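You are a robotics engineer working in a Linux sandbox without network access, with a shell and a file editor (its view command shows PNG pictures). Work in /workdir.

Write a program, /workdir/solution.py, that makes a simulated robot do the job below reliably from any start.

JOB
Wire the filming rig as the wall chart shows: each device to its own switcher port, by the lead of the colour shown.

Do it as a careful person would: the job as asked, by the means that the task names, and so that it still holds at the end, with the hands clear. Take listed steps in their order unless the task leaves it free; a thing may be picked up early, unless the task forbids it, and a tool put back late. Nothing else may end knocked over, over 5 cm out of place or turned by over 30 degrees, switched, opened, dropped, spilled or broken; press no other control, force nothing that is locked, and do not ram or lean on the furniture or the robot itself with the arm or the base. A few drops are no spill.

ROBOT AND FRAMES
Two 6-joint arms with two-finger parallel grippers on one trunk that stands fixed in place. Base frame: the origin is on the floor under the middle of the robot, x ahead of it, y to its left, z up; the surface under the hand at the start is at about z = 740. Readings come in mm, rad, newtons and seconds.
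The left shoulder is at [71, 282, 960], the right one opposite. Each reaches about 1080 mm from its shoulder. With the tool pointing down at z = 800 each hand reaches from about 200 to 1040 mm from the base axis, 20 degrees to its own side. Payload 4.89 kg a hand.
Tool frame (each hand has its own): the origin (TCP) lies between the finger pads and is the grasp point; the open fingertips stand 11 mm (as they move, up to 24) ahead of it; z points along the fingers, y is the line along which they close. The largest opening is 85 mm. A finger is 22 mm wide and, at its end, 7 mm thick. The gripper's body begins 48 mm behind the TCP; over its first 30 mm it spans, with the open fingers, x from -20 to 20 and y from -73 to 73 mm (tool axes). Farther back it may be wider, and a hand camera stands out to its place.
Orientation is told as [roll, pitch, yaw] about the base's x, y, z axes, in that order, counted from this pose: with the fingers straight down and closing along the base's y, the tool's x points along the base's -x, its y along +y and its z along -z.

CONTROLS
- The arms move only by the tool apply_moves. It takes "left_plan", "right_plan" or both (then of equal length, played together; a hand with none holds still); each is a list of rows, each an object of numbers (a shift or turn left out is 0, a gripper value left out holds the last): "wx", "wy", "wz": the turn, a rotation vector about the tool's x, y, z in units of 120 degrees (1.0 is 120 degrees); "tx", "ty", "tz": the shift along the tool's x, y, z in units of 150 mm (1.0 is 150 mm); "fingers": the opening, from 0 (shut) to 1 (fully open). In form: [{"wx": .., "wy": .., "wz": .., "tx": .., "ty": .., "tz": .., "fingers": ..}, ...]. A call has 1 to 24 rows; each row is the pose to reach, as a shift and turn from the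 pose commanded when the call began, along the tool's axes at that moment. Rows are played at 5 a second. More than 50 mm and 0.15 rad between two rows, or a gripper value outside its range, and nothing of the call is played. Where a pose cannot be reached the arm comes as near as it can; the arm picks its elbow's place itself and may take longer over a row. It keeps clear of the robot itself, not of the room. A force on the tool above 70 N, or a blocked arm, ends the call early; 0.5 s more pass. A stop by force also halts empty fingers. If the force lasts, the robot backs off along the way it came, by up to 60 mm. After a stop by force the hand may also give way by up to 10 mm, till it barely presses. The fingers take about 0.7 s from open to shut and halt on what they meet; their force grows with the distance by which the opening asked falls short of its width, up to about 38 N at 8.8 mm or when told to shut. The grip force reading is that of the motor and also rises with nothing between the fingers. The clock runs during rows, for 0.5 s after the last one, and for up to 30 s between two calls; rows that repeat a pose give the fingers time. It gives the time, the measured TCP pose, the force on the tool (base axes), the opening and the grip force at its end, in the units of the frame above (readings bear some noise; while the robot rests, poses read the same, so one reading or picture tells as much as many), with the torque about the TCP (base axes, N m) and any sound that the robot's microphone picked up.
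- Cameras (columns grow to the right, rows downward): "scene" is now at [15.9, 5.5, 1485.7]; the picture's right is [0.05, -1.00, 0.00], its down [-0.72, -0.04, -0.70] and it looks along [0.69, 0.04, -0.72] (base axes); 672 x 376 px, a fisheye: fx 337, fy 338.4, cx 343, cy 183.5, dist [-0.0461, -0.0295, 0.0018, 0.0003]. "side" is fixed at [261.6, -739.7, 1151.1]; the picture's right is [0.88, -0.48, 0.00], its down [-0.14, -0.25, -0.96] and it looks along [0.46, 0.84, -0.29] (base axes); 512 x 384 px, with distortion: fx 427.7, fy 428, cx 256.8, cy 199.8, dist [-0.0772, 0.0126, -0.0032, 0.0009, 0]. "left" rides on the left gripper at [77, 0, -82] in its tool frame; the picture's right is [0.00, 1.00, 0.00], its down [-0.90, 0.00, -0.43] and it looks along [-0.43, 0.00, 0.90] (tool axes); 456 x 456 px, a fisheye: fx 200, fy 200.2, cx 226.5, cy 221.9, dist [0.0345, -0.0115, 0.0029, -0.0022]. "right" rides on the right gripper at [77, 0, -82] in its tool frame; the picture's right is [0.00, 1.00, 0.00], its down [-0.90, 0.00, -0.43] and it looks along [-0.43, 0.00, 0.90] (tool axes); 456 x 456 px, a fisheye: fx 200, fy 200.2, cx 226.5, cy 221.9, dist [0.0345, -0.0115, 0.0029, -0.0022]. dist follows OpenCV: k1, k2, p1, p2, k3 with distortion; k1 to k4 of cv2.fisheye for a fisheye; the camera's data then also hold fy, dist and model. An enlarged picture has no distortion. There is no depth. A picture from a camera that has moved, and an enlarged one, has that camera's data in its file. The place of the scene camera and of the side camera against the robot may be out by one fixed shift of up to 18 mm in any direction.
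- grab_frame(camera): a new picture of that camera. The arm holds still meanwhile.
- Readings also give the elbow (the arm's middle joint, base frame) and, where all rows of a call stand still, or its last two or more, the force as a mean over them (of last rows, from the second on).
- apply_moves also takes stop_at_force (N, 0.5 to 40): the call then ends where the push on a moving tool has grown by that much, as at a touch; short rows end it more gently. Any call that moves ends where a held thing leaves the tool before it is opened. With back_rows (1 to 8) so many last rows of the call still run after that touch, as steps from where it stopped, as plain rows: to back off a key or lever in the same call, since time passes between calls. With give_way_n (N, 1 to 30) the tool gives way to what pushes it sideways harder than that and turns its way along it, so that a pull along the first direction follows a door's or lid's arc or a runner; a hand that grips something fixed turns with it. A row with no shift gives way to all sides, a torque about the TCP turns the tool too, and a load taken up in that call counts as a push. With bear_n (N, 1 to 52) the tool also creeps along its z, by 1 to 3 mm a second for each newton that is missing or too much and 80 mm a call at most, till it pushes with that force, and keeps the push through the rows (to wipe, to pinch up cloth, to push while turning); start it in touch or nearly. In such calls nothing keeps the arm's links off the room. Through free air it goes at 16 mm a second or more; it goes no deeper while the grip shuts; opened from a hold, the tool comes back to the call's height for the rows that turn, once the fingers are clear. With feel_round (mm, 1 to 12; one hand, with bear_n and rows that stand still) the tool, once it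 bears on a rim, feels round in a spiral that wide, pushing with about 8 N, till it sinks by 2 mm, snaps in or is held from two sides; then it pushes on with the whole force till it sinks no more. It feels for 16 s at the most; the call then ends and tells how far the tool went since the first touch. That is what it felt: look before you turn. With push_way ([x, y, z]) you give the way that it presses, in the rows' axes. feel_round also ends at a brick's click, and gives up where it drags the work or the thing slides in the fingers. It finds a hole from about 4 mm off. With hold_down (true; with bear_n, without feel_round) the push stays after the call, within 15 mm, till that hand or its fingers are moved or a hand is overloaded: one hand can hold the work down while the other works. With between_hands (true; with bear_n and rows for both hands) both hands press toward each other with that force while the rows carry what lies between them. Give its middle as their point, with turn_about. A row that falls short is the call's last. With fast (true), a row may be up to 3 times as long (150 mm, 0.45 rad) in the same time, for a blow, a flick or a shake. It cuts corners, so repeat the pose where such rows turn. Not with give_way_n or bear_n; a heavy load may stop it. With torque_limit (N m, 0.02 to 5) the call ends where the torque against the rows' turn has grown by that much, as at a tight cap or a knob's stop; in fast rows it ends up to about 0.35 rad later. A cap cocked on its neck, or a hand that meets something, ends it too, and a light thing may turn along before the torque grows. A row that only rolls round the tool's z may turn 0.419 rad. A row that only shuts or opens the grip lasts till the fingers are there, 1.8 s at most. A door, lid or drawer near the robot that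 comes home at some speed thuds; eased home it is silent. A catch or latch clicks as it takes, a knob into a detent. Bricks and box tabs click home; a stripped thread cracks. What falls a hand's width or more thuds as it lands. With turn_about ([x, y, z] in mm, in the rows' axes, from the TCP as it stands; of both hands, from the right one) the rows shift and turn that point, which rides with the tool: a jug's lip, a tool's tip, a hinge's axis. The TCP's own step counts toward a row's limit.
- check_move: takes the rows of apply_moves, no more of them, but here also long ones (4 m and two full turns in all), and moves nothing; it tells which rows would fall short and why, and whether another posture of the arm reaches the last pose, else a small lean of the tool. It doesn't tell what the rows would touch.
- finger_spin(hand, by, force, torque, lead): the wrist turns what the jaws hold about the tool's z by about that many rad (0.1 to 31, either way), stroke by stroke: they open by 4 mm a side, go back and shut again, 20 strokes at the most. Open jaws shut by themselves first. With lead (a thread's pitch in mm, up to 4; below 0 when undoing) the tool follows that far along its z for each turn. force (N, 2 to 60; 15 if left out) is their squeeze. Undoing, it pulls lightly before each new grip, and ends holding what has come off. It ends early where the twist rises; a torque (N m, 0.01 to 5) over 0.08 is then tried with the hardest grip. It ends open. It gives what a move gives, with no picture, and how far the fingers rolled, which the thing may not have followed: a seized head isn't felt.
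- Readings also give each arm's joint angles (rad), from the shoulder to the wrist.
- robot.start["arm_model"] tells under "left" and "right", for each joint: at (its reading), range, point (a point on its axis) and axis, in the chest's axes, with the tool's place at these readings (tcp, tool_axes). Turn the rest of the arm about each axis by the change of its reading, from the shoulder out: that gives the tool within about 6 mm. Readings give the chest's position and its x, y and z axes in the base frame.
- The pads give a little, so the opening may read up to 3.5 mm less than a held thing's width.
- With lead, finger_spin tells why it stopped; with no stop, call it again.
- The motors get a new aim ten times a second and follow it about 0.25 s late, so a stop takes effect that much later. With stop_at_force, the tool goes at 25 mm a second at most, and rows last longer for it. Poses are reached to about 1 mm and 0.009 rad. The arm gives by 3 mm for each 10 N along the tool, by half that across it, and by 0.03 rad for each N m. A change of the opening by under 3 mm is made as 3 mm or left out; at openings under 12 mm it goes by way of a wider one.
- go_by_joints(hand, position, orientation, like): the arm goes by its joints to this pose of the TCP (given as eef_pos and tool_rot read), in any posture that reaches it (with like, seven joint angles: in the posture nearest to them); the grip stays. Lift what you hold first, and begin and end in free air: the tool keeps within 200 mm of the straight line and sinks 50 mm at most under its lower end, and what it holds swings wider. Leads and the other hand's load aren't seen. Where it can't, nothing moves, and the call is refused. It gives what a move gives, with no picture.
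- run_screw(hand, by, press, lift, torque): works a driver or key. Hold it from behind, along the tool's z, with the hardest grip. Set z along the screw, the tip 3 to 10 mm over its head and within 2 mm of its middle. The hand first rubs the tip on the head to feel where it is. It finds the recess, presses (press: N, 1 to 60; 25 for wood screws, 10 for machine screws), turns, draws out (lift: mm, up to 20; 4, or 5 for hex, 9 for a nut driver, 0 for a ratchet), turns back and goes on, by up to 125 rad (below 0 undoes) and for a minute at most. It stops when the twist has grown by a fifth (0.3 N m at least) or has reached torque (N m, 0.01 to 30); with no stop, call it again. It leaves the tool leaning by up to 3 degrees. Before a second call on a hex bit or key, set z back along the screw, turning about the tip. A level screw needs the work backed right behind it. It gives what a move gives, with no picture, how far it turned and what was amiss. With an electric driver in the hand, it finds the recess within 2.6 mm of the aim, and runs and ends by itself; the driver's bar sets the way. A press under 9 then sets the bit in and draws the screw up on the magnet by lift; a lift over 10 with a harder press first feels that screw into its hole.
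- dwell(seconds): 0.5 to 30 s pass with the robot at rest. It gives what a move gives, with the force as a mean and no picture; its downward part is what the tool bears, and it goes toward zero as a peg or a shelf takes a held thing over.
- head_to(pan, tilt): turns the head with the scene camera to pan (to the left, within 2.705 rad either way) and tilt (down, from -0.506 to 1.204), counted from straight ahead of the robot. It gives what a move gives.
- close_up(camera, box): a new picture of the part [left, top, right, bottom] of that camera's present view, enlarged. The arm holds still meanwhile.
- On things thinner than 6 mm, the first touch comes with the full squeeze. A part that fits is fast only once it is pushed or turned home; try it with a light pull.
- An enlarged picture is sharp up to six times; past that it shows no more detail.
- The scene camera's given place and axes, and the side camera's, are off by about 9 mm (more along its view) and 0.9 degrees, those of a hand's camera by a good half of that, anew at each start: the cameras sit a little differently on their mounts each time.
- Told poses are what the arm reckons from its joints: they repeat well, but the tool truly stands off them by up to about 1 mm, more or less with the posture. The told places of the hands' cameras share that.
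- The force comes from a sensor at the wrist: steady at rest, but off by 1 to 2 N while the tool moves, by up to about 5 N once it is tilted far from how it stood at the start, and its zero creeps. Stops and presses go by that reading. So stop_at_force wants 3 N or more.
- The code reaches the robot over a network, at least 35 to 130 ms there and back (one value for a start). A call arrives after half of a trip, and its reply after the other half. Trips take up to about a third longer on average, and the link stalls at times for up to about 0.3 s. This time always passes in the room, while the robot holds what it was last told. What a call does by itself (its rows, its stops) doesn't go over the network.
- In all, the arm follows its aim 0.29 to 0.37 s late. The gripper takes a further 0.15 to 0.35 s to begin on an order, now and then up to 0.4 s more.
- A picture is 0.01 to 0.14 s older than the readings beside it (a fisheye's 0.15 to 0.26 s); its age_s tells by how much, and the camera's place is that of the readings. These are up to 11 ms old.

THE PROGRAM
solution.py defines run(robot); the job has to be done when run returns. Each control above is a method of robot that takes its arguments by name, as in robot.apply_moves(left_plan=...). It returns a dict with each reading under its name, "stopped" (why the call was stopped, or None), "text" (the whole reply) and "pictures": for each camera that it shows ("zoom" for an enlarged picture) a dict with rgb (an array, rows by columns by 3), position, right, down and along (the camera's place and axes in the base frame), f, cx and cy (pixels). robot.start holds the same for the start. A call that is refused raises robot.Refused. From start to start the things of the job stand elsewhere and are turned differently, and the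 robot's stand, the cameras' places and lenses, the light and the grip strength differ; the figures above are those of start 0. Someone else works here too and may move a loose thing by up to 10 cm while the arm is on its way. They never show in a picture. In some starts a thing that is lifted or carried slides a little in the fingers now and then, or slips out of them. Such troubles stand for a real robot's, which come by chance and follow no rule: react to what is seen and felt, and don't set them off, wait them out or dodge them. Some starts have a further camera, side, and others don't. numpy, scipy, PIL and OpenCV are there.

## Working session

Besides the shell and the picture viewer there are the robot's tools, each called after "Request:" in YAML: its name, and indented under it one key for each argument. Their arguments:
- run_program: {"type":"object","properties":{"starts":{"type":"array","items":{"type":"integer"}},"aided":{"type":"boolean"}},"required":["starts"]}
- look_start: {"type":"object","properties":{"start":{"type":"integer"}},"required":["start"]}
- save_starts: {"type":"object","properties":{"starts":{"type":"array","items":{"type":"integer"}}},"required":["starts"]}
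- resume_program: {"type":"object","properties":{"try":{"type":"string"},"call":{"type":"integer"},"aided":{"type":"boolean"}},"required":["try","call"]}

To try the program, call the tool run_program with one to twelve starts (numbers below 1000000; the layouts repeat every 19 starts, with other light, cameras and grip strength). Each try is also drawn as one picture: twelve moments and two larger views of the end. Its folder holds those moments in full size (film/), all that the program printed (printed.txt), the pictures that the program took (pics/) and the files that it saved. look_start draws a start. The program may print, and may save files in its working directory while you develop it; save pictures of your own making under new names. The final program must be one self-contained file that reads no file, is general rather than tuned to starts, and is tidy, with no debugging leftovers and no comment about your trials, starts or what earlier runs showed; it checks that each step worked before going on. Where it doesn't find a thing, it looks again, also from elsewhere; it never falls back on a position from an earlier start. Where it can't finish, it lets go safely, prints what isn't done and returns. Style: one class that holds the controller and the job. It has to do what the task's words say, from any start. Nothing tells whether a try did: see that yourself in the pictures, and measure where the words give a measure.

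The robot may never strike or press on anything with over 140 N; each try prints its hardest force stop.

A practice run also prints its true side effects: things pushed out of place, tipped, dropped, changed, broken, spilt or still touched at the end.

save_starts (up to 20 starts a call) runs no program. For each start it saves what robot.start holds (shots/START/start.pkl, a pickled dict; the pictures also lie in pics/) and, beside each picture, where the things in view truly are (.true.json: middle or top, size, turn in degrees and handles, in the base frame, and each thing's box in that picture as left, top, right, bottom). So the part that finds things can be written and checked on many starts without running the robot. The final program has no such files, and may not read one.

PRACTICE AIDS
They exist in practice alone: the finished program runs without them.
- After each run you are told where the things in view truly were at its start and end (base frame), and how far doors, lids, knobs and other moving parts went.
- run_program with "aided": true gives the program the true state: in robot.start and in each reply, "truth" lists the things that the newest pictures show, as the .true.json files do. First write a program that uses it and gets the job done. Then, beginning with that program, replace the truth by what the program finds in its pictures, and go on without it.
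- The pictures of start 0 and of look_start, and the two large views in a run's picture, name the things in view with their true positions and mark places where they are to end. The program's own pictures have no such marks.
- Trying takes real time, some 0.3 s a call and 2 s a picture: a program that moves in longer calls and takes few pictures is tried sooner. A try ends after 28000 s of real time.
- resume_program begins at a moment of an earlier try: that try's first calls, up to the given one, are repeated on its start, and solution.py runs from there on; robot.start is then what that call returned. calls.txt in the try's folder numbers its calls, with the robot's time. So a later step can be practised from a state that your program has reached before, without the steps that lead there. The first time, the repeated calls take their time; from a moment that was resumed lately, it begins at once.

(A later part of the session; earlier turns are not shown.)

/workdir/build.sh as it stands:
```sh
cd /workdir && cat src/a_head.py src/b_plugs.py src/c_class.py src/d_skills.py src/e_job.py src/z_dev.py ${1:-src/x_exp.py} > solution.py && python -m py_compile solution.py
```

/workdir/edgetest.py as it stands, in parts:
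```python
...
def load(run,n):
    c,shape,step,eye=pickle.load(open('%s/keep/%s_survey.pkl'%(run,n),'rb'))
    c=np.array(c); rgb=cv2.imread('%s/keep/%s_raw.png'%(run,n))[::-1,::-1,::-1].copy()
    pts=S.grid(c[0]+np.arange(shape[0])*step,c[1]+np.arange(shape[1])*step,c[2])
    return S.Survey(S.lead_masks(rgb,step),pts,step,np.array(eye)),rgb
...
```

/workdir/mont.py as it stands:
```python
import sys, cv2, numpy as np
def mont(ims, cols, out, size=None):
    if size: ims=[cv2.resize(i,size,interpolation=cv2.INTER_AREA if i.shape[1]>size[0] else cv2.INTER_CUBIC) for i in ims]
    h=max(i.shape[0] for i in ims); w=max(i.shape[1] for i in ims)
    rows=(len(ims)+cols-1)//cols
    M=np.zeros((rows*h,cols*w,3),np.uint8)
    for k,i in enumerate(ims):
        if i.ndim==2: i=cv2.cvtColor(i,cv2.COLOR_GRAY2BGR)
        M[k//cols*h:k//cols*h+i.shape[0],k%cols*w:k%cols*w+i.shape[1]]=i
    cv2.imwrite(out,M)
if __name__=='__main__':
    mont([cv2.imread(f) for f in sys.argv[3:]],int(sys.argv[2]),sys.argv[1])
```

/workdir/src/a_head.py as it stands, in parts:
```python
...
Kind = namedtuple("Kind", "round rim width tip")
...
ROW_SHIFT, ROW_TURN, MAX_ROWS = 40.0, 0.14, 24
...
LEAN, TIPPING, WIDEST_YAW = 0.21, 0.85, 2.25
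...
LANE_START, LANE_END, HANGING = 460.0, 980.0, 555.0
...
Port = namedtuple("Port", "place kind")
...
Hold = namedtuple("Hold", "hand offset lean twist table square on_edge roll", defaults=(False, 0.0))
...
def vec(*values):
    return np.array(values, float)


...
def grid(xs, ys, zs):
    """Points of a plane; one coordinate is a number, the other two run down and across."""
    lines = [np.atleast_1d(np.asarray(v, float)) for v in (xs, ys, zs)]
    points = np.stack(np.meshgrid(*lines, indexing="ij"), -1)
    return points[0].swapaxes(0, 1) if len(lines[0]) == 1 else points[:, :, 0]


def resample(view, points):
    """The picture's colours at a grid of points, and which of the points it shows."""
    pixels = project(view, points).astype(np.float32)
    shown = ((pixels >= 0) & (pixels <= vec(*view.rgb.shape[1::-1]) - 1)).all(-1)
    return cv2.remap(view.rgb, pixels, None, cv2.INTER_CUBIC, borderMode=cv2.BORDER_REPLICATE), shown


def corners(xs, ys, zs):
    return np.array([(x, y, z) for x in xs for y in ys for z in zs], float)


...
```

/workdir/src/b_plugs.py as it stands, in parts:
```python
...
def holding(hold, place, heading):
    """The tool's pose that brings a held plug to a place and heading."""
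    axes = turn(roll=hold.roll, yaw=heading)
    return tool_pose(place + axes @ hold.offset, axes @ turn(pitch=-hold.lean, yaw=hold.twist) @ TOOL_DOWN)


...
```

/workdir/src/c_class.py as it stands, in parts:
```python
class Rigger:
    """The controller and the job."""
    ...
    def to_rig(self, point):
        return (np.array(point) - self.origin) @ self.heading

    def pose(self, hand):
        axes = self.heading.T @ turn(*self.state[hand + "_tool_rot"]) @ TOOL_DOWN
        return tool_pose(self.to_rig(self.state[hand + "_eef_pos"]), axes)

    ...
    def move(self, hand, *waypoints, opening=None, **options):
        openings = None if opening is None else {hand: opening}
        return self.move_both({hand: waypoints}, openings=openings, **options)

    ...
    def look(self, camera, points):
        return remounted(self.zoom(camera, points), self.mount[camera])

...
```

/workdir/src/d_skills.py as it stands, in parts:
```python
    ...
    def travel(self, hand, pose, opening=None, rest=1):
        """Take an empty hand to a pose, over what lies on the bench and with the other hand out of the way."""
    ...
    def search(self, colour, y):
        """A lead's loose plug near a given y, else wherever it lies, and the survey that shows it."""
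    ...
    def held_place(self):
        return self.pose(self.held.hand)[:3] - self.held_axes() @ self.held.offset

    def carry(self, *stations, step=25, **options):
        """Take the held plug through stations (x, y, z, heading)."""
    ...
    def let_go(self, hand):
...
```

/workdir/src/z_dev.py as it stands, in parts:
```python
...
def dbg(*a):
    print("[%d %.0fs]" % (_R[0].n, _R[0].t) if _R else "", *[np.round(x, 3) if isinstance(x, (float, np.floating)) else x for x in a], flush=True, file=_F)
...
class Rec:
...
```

View /workdir/v/m71.png

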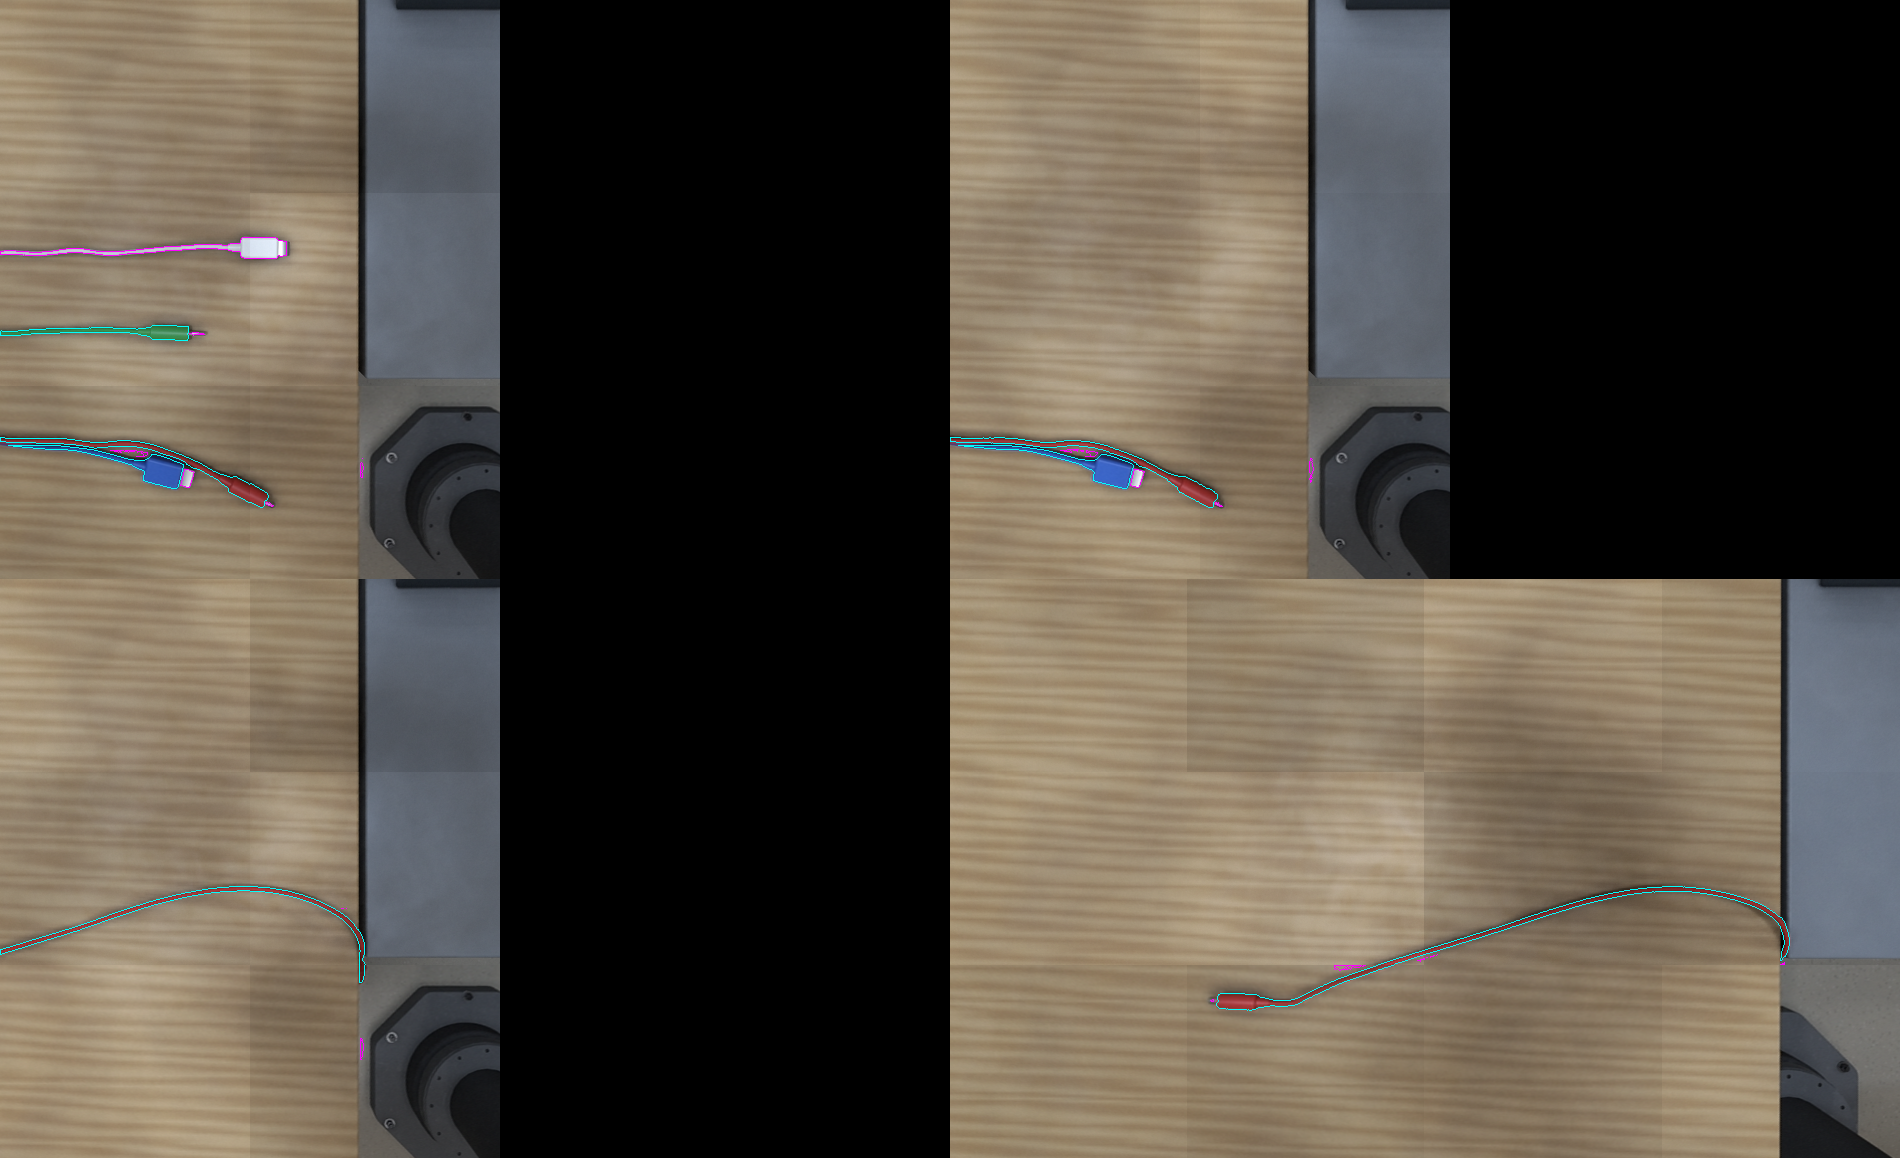

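```bash
cd /workdir && python - <<'E'
import pickle, numpy as np, cv2
from mont import mont
f=open('runs/024_start66/log.pkl','rb')
i=0; ims=[]
while True:
    n,kw,r=pickle.load(f)
    if 134<=i<=142:
        print(i,n,r.get('time_s'),r.get('left_force'),r.get('left_wrist_torque'))
        if i==140: print(r['text'][:900])
        for k,p in r.get('pictures',{}).items(): ims.append(cv2.resize(p['rgb'][...,::-1],None,fx=1.5,fy=1.5,interpolation=cv2.INTER_CUBIC))
    i+=1
    if i>143: break
ims.append(cv2.resize(cv2.imread('runs/024_start66/keep/153_map.png'),None,fx=0.8,fy=0.8))
ims.append(cv2.resize(cv2.imread('runs/024_start66/keep/128_map.png'),None,fx=0.8,fy=0.8))
mont(ims,2,'v/m66.png')
E
```

```text
134 apply_moves 155.7 [0.2, -0.6, 0.6] [0.03, 0.04, -0.01]
135 apply_moves 160.0 [0.7, 0.0, -0.4] [-0.01, 0.08, -0.01]
136 grab_frame None None None
137 grab_frame None None None
138 apply_moves 164.4 [0.2, 0.1, -0.1] [-0.02, 0.01, -0.02]
139 apply_moves 167.8 [0.5, 0.0, 0.1] [-0.01, 0.06, 0.0]
140 apply_moves 170.8 [-0.4, -0.1, 0.0] [0.01, -0.07, -0.04]
time_s: 170.8
left_eef_pos: [550.1, 1090.0, 805.0]
left_tool_rot: [0.0, -0.208, 1.574]
left_force: [-0.4, -0.1, 0.0]
left_wrist_torque: [0.01, -0.07, -0.04]
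left_gripper_width: 0.0
left_grasp_force: 29.9
left_joint angles: [-1.072, 0.923, 0.0, 1.159, 2.265, 1.67, 0.494]
left_elbow: [227.9, 713.9, 1216.1]
right_eef_pos: [447.7, -598.9, 1032.0]
right_tool_rot: [-0.005, 0.0, 0.0]
right_force: [0.8, 0.7, 0.2]
right_wrist_torque: [-0.09, 0.1, -0.01]
right_gripper_width: 85.2
right_grasp_force: 0.0
right_joint angles: [-0.75, -0.171, 0.0, 2.014, 1.845, 1.574, -0.75]
right_elbow: [11.9, -364.8, 1379.1]
left joints allow a turn about the tool's z of: [3.491, -2.443]
chest position: [0.1, -0.0, 960.1]
chest axes: [[1.0, 0.0, -0.0001], [0.0, 1.0, 0.0], [0.0001, 0.0, 1.0]]
head pan, tilt: [0.0, 0.552]
stopped in row 13 (left hand): the held thing left the tool; the commanded pose is now the measure
141 apply_moves 171.7 [-0.1, -0.4, 0.7] [0.02, -0.03, -0.02]
142 apply_moves 172.9 [-0.3, -0.3, 0.6] [0.02, -0.05, -0.03]
```

View /workdir/v/m66.png

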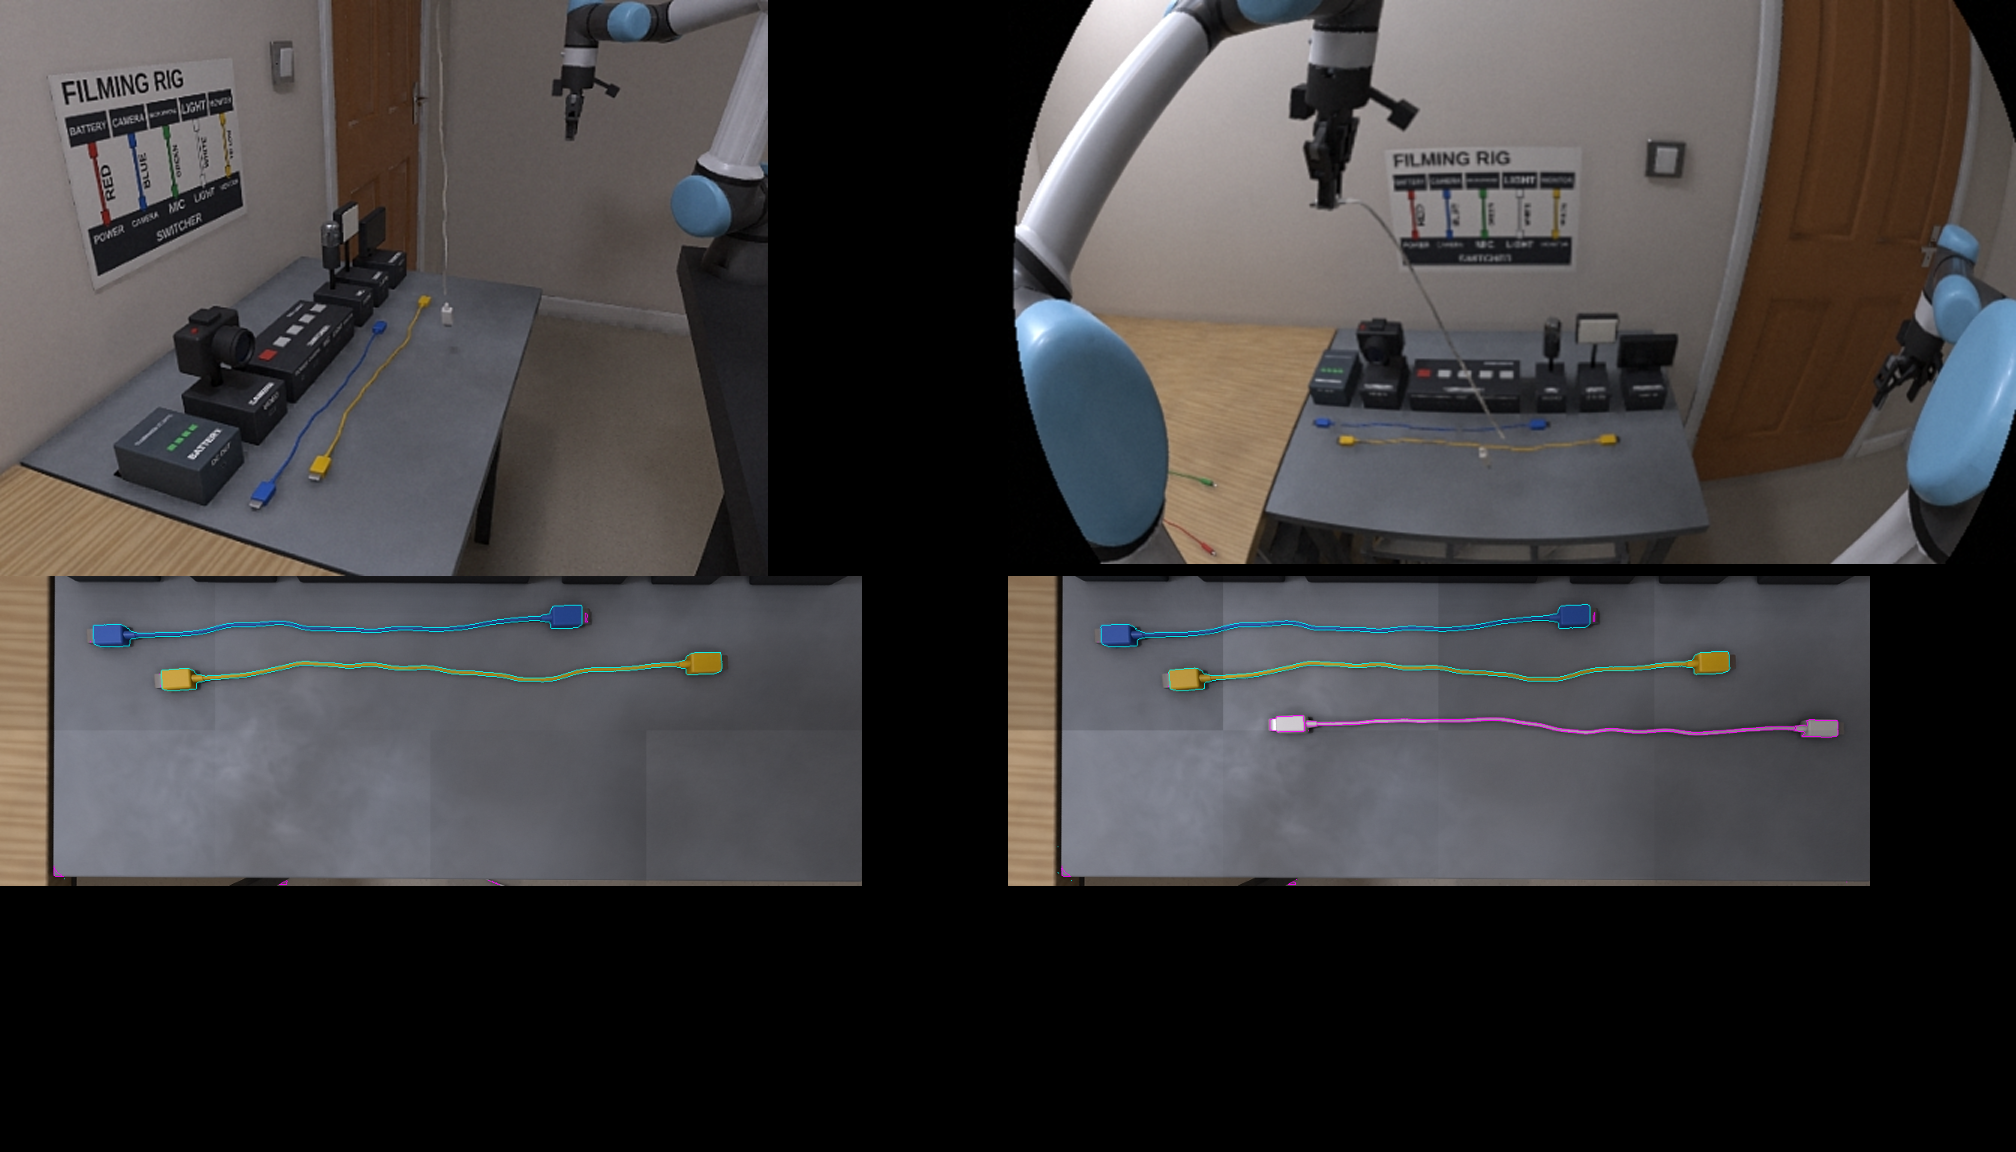

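```bash
cd /workdir && cat > landing.py <<'E'
import re,glob,sys
import numpy as np
L=dict(zip(['yellow','white','green','blue','red'],(-140,-200,-260,-320,-380)))
out={c:[] for c in L}
for p in sys.argv[1:]:
  for d in sorted(glob.glob(p)):
    try: t=open(d+'/dbg.txt').read().splitlines()
    except: continue
    want=None; done=set()
    for l in t:
        m=re.search(r'WIRE (\w+)',l)
        if m: want=m.group(1) if m.group(1) not in done else None; done.add(m.group(1))
        m=re.search(r'take (\w+) \w+ \[\s*(\S+)\s+(\S+)\s+\S+\s*\] (\S+)',l)
        if m and want==m.group(1):
            x,y,h=map(float,m.groups()[1:])
            if y>380: out[want].append((d[5:],round(x-L[want]),round(y),round(h)))
            want=None
for c,v in out.items():
    print(c,len(v),'dx',sorted(a[1] for a in v)); print('   y',sorted(a[2] for a in v)); print('   h',sorted(a[3] for a in v))
E
python landing.py 'runs/014_*' 'runs/015_*' 'runs/024_*'; cat src/x_res.py
```

```text
yellow 17 dx [-11, -9, -8, -4, -4, -3, -3, -2, -2, -1, -1, 0, 0, 0, 6, 21, 28]
   y [454, 454, 455, 455, 456, 456, 456, 456, 456, 456, 456, 457, 458, 458, 458, 458, 459]
   h [-94, -94, -93, -93, -93, -93, -93, -93, -93, -93, -93, -92, -92, -92, -91, -89, -82]
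white 28 dx [-23, -21, -20, -14, -8, -8, -7, -5, -4, 0, 1, 1, 4, 5, 6, 8, 8, 9, 11, 11, 11, 12, 18, 19, 21, 23, 35, 41]
   y [422, 426, 428, 430, 431, 435, 436, 437, 448, 451, 451, 453, 454, 454, 454, 454, 454, 455, 455, 455, 456, 456, 456, 456, 457, 458, 458, 458]
   h [-101, -100, -100, -99, -98, -98, -96, -96, -95, -94, -94, -94, -93, -92, -92, -92, -92, -91, -91, -91, -91, -91, -91, -90, -90, -86, -86, -85]
green 29 dx [-21, -8, -8, -7, -7, -7, -7, -6, -6, -5, -5, -5, -4, -4, -4, -4, -4, -4, -4, -3, -3, -3, -3, -3, -3, -2, 0, 15, 17]
   y [521, 522, 522, 523, 523, 523, 523, 523, 524, 524, 524, 524, 524, 524, 524, 524, 525, 525, 525, 525, 525, 525, 525, 525, 526, 526, 526, 526, 526]
   h [-95, -93, -93, -93, -93, -93, -93, -93, -93, -93, -93, -93, -93, -92, -92, -92, -92, -92, -92, -92, -92, -92, -92, -92, -92, -92, -92, -89, -87]
blue 30 dx [-53, -47, -40, -39, -38, -37, -35, -29, -26, -22, -21, -2, -1, -1, -1, -1, 0, 1, 1, 1, 1, 3, 3, 4, 4, 5, 6, 9, 15, 65]
   y [523, 524, 525, 525, 525, 526, 526, 527, 527, 527, 527, 527, 528, 528, 528, 528, 528, 528, 528, 528, 529, 529, 529, 529, 529, 529, 531, 531, 531, 565]
   h [-108, -108, -104, -103, -100, -98, -98, -97, -97, -97, -97, -93, -93, -93, -92, -92, -92, -92, -92, -92, -92, -92, -92, -92, -91, -91, -91, -91, -90, -61]
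red 30 dx [-48, -47, -43, -22, -21, -15, -14, -13, -13, -13, -12, -12, -11, -10, -10, -8, -8, -7, -7, -7, -7, -7, -6, -6, -5, -2, 19, 19, 21, 45]
   y [451, 452, 453, 453, 453, 453, 453, 454, 454, 454, 454, 454, 454, 455, 455, 455, 455, 455, 455, 455, 455, 455, 455, 456, 456, 456, 456, 458, 461, 811]
   h [-108, -106, -99, -96, -95, -95, -95, -94, -94, -94, -94, -94, -94, -94, -93, -93, -93, -93, -93, -93, -92, -92, -91, -90, -90, -90, -89, -88, -88, 87]

def restore(g, path):
    st = pickle.load(open(path, 'rb'))
    st['ports'] = {c: [Port(np.array(p[0]), Kind(p[1][0], tuple(p[1][1]), p[1][2], p[1][3])) for p in v] for c, v in st['ports'].items()}
    st['seated'] = set(st['seated'])
    vars(g).update(st)
def run(robot):
    r = Rec(robot)
    g = Rigger.__new__(Rigger); g.robot = r; g.state = r.start
    restore(g, '/workdir/runs/015_start50/keep/204_state.pkl')
    g.lanes = dict(zip(COLOURS[::-1], LANES))
    left = [6]; take = g.take
    def limited(*a):
        left[0] -= 1
        if left[0] < 0: raise KeyboardInterrupt
        return take(*a)
    g.take = limited
    try: g.wire('white', LANE_START)
    except KeyboardInterrupt: pass
    dbg(g.seated)
```

```bash
cd /workdir && cat > src/x_swing.py <<'E'

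def restore(g, path):
    st = pickle.load(open(path, 'rb'))
    st['ports'] = {c: [Port(np.array(p[0]), Kind(p[1][0], tuple(p[1][1]), p[1][2], p[1][3])) for p in v] for c, v in st['ports'].items()}
    st['seated'] = set(st['seated'])
    vars(g).update(st)
def sample(g, tag, colour, n=12):
    out = []
    for _ in range(n):
        r = g.robot.grab_frame(camera="scene")
        ps = [g.to_rig(o.get('middle') or o.get('top')) for o in r.get('truth', []) if o.get('name', '') == colour + ' plug']
        if ps: out.append(min(ps, key=lambda p: p[2]))
        elif not out: dbg(r.get('truth'))
    out = np.array(out)
    dbg(tag, g.held_place(), '\n', out.T.round())
def glide(g, station):
    hand = g.held.hand
    start, goal = g.pose(hand), holding(g.held, vec(*station[:3]), station[3])
    t = np.linspace(0, 1, MAX_ROWS + 1)[1:, None]
    g.move(hand, *(start + t ** 3 * (10 - 15 * t + 6 * t ** 2) * (goal - start)))
def run(robot):
    r = Rec(robot)
    g = Rigger.__new__(Rigger); g.robot = r; g.state = r.start
    restore(g, '/workdir/runs/024_start66/keep/223_state.pkl')
    g.held = Hold('left', vec(-6.083, 0, 20.215), LEAN, 0, 0.385, True)
    x, y, h, along = -143.354, 126.055, np.radians(91.4), np.pi / 2
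    g.carry((x, y, 40, h), (x, y, 280, along), (-190, 110, 400, along), step=35)
    g.carry((-190, 110, HANGING, along), step=7)
    sample(g, 'lifted', 'white')
    glide(g, (-200, 500, HANGING, along))
    sample(g, 'moved', 'white')
    glide(g, (-320, 500, HANGING, along))
    sample(g, 'aside', 'white')
    g.carry((-200, 110, HANGING, along), step=26, rest=4)
    sample(g, 'abrupt', 'white')
    g.robot.dwell(seconds=5)
    sample(g, 'abrupt+5', 'white')
E
sh build.sh src/x_swing.py; python -c "
import json,glob
print(json.load(open(glob.glob('shots/*/pics/*scene.true.json')[0])))" | cut -c1-600
```

```text
{'time_s': 0.0, 'things': [{'name': 'red lead', 'centre': [703.0, 73.0, 743.0], 'corners': [[712.0, 312.0, 746.0], [709.0, -166.0, 746.0], [709.0, -166.0, 746.0], [712.0, 312.0, 746.0]], 'top_z': 746.0, 'box': [179, 114, 331, 143]}, {'name': 'red plug', 'centre': [713.0, 335.0, 746.0], 'size': [12.0, 12.0, 50.0], 'yaw': -3.0, 'tilt': 90, 'foot_top_z': [739.0, 753.0], 'box': [165, 140, 179, 146]}, {'name': 'red plug', 'centre': [712.0, -189.0, 746.0], 'size': [12.0, 12.0, 50.0], 'yaw': -172.0, 'tilt': 90, 'foot_top_z': [739.0, 753.0]}, {'name': 'blue lead', 'centre': [731.0, 27.0, 743.0], 'corn
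```

```bash
cd /workdir && sed -i "s/o.get('middle') or o.get('top')/o['centre']/" src/x_swing.py && sh build.sh src/x_swing.py
```

```text
(no output)
```

Request:
resume_program:
  try: "024_start66"
  call: 134
  aided: true

```text
start 66: the program ran to its end; ended at 188 s after 66 calls; force stops 0; side effects: film white lead a is still touched; picture: runs/025_start66/film.png
truly, at the start (base frame, mm): red lead middle [699.0, 12.0, 748.0]; red plug middle [630.0, 259.0, 746.0], turned 21.0 degrees; red plug middle [716.0, -247.0, 746.0], turned -174.0 degrees; blue lead middle [709.0, 203.0, 743.0]; blue plug middle [699.0, 430.0, 746.0], turned 3.0 degrees; blue plug middle [720.0, -25.0, 746.0], turned -177.0 degrees; green lead middle [580.0, 161.0, 743.0]; green plug middle [598.0, 390.0, 746.0], turned -5.0 degrees; green plug middle [561.0, -68.0, 746.0], turned 175.0 degrees; white lead middle [611.0, -7.0, 743.0]; white plug middle [611.0, 256.0, 746.0], turned 2.0 degrees; white plug middle [609.0, -269.0, 746.0], turned 180.0 degrees; yellow lead middle [667.0, 100.0, 743.0]; yellow plug middle [655.0, 362.0, 746.0], turned 5.0 degrees; yellow plug middle [674.0, -162.0, 746.0], turned -178.0 degrees
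truly, at the end (base frame, mm): red lead middle [368.0, 848.0, 743.0]; red plug middle [375.0, 1110.0, 747.0], turned 4.0 degrees; red plug middle [329.0, 589.0, 746.0], turned 162.0 degrees; blue lead middle [709.0, 203.0, 743.0]; blue plug middle [699.0, 430.0, 746.0], turned 3.0 degrees; blue plug middle [720.0, -25.0, 746.0], turned -177.0 degrees; green lead middle [489.0, 882.0, 743.0]; green plug middle [489.0, 1112.0, 747.0], turned 0.0 degrees; green plug middle [486.0, 652.0, 746.0], turned 178.0 degrees; white lead middle [553.0, 194.0, 1073.0]; white plug middle [555.0, 240.0, 1295.0], turned 1.0 degrees; white plug middle [548.0, 213.0, 811.0], turned -177.0 degrees; yellow lead middle [667.0, 100.0, 743.0]; yellow plug middle [655.0, 362.0, 746.0], turned 5.0 degrees; yellow plug middle [674.0, -162.0, 746.0], turned -178.0 degrees
```

```bash
cd /workdir && cut -c1-300 runs/025_start66/dbg.txt | head -40; sed -n 1,20p runs/025_start66/calls.txt | tail -3; tail -16 runs/025_start66/calls.txt
```

```text
[14 164s] lifted [-189.878  109.899  555.016] 
 [[-196. -195. -194. -193. -191. -189. -187. -186. -184. -183. -182. -181.]
 [  80.   76.   70.   61.   53.   44.   33.   24.   15.    7.    3.    0.]
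 [  73.   73.   72.   72.   72.   72.   73.   73.   74.   75.   75.   76.]]
[27 170s] moved [-200.727  499.596  553.973] 
 [[-193. -194. -194. -196. -196. -198. -199. -201. -202. -203. -204. -205.]
 [ 399.  400.  404.  410.  416.  424.  431.  440.  447.  453.  459.  462.]
 [  73.   73.   72.   72.   71.   71.   71.   70.   70.   70.   70.   70.]]
[40 176s] aside [-320.262  499.791  554.873] 
 [[-322. -323. -322. -322. -322. -321. -320. -319. -318. -317. -316. -317.]
 [ 458.  457.  455.  452.  448.  442.  437.  430.  425.  419.  415.  412.]
 [  71.   71.   71.   71.   71.   71.   71.   71.   72.   72.   72.   73.]]
[53 182s] abrupt [-198.204  110.586  555.203] 
 [[-211. -211. -211. -210. -208. -206. -202. -199. -195. -192. -189. -186.]
 [  99.  101.   99.   94.   86.   76.   62.   49.   33.   21.    8.   -2.]
 [  73.   73.   73.   72.   72.   71.   71.   71.   72.   73.   74.   75.]]
[66 188s] abrupt+5 [-198.204  110.586  555.203] 
 [[-186. -186. -186. -187. -189. -191. -193. -196. -199. -201. -204. -205.]
 [   2.    3.    7.   14.   21.   32.   41.   53.   61.   71.   78.   82.]
 [  75.   75.   74.   73.   73.   72.   71.   71.   71.   71.   71.   71.]]
18 15.5 s apply_moves
19 15.6 s close_up
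20 15.6 s close_up
185 182.1 s grab_frame
186 182.2 s grab_frame
187 182.3 s grab_frame
188 187.8 s dwell
189 187.8 s grab_frame
190 187.9 s grab_frame
191 188.0 s grab_frame
192 188.0 s grab_frame
193 188.1 s grab_frame
194 188.2 s grab_frame
195 188.2 s grab_frame
196 188.3 s grab_frame
197 188.3 s grab_frame
198 188.4 s grab_frame
199 188.4 s grab_frame
200 188.5 s grab_frame
```

```bash
cd /workdir && cat > src/x_far.py <<'E'

def restore(g, path):
    st = pickle.load(open(path, 'rb'))
    st['ports'] = {c: [Port(np.array(p[0]), Kind(p[1][0], tuple(p[1][1]), p[1][2], p[1][3])) for p in v] for c, v in st['ports'].items()}
    st['seated'] = set(st['seated'])
    vars(g).update(st)
def run(robot):
    r = Rec(robot)
    g = Rigger.__new__(Rigger); g.robot = r; g.state = r.start
    restore(g, '/workdir/runs/024_start66/keep/223_state.pkl')
    g.let_go('left')
    g.travel('left', vec(-250, 900, 400, 0, 0, 0), 85)
    pts = grid(np.arange(-700, 400, 2.0), np.arange(300, 1700, 2.0), 0)
    view = g.look('left', corners((-650, 200), (500, 1500), (0,)))
    rgb, shown = resample(view, pts)
    rgb[::50, :, :] = 0; rgb[:, ::50, :] = 0
    cv2.imwrite('far.png', (rgb * shown[..., None])[::-1, ::-1, ::-1])
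E
sh build.sh src/x_far.py
```

```text
(no output)
```

Request:
resume_program:
  try: "024_start66"
  call: 134

```text
start 66: the program ran to its end; ended at 164 s after 5 calls; force stops 0; side effects: none; picture: runs/026_start66/film.png
truly, at the start (base frame, mm): red lead middle [699.0, 12.0, 748.0]; red plug middle [630.0, 259.0, 746.0], turned 21.0 degrees; red plug middle [716.0, -247.0, 746.0], turned -174.0 degrees; blue lead middle [709.0, 203.0, 743.0]; blue plug middle [699.0, 430.0, 746.0], turned 3.0 degrees; blue plug middle [720.0, -25.0, 746.0], turned -177.0 degrees; green lead middle [580.0, 161.0, 743.0]; green plug middle [598.0, 390.0, 746.0], turned -5.0 degrees; green plug middle [561.0, -68.0, 746.0], turned 175.0 degrees; white lead middle [611.0, -7.0, 743.0]; white plug middle [611.0, 256.0, 746.0], turned 2.0 degrees; white plug middle [609.0, -269.0, 746.0], turned 180.0 degrees; yellow lead middle [667.0, 100.0, 743.0]; yellow plug middle [655.0, 362.0, 746.0], turned 5.0 degrees; yellow plug middle [674.0, -162.0, 746.0], turned -178.0 degrees
truly, at the end (base frame, mm): red lead middle [368.0, 848.0, 743.0]; red plug middle [375.0, 1110.0, 747.0], turned 4.0 degrees; red plug middle [329.0, 589.0, 746.0], turned 162.0 degrees; blue lead middle [709.0, 203.0, 743.0]; blue plug middle [699.0, 430.0, 746.0], turned 3.0 degrees; blue plug middle [720.0, -25.0, 746.0], turned -177.0 degrees; green lead middle [489.0, 882.0, 743.0]; green plug middle [489.0, 1112.0, 747.0], turned 0.0 degrees; green plug middle [486.0, 652.0, 746.0], turned 178.0 degrees; white lead middle [611.0, -7.0, 743.0]; white plug middle [610.0, 256.0, 746.0], turned 2.0 degrees; white plug middle [609.0, -269.0, 746.0], turned 180.0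 degrees; yellow lead middle [667.0, 100.0, 743.0]; yellow plug middle [655.0, 362.0, 746.0], turned 5.0 degrees; yellow plug middle [674.0, -162.0, 746.0], turned -178.0 degrees
```

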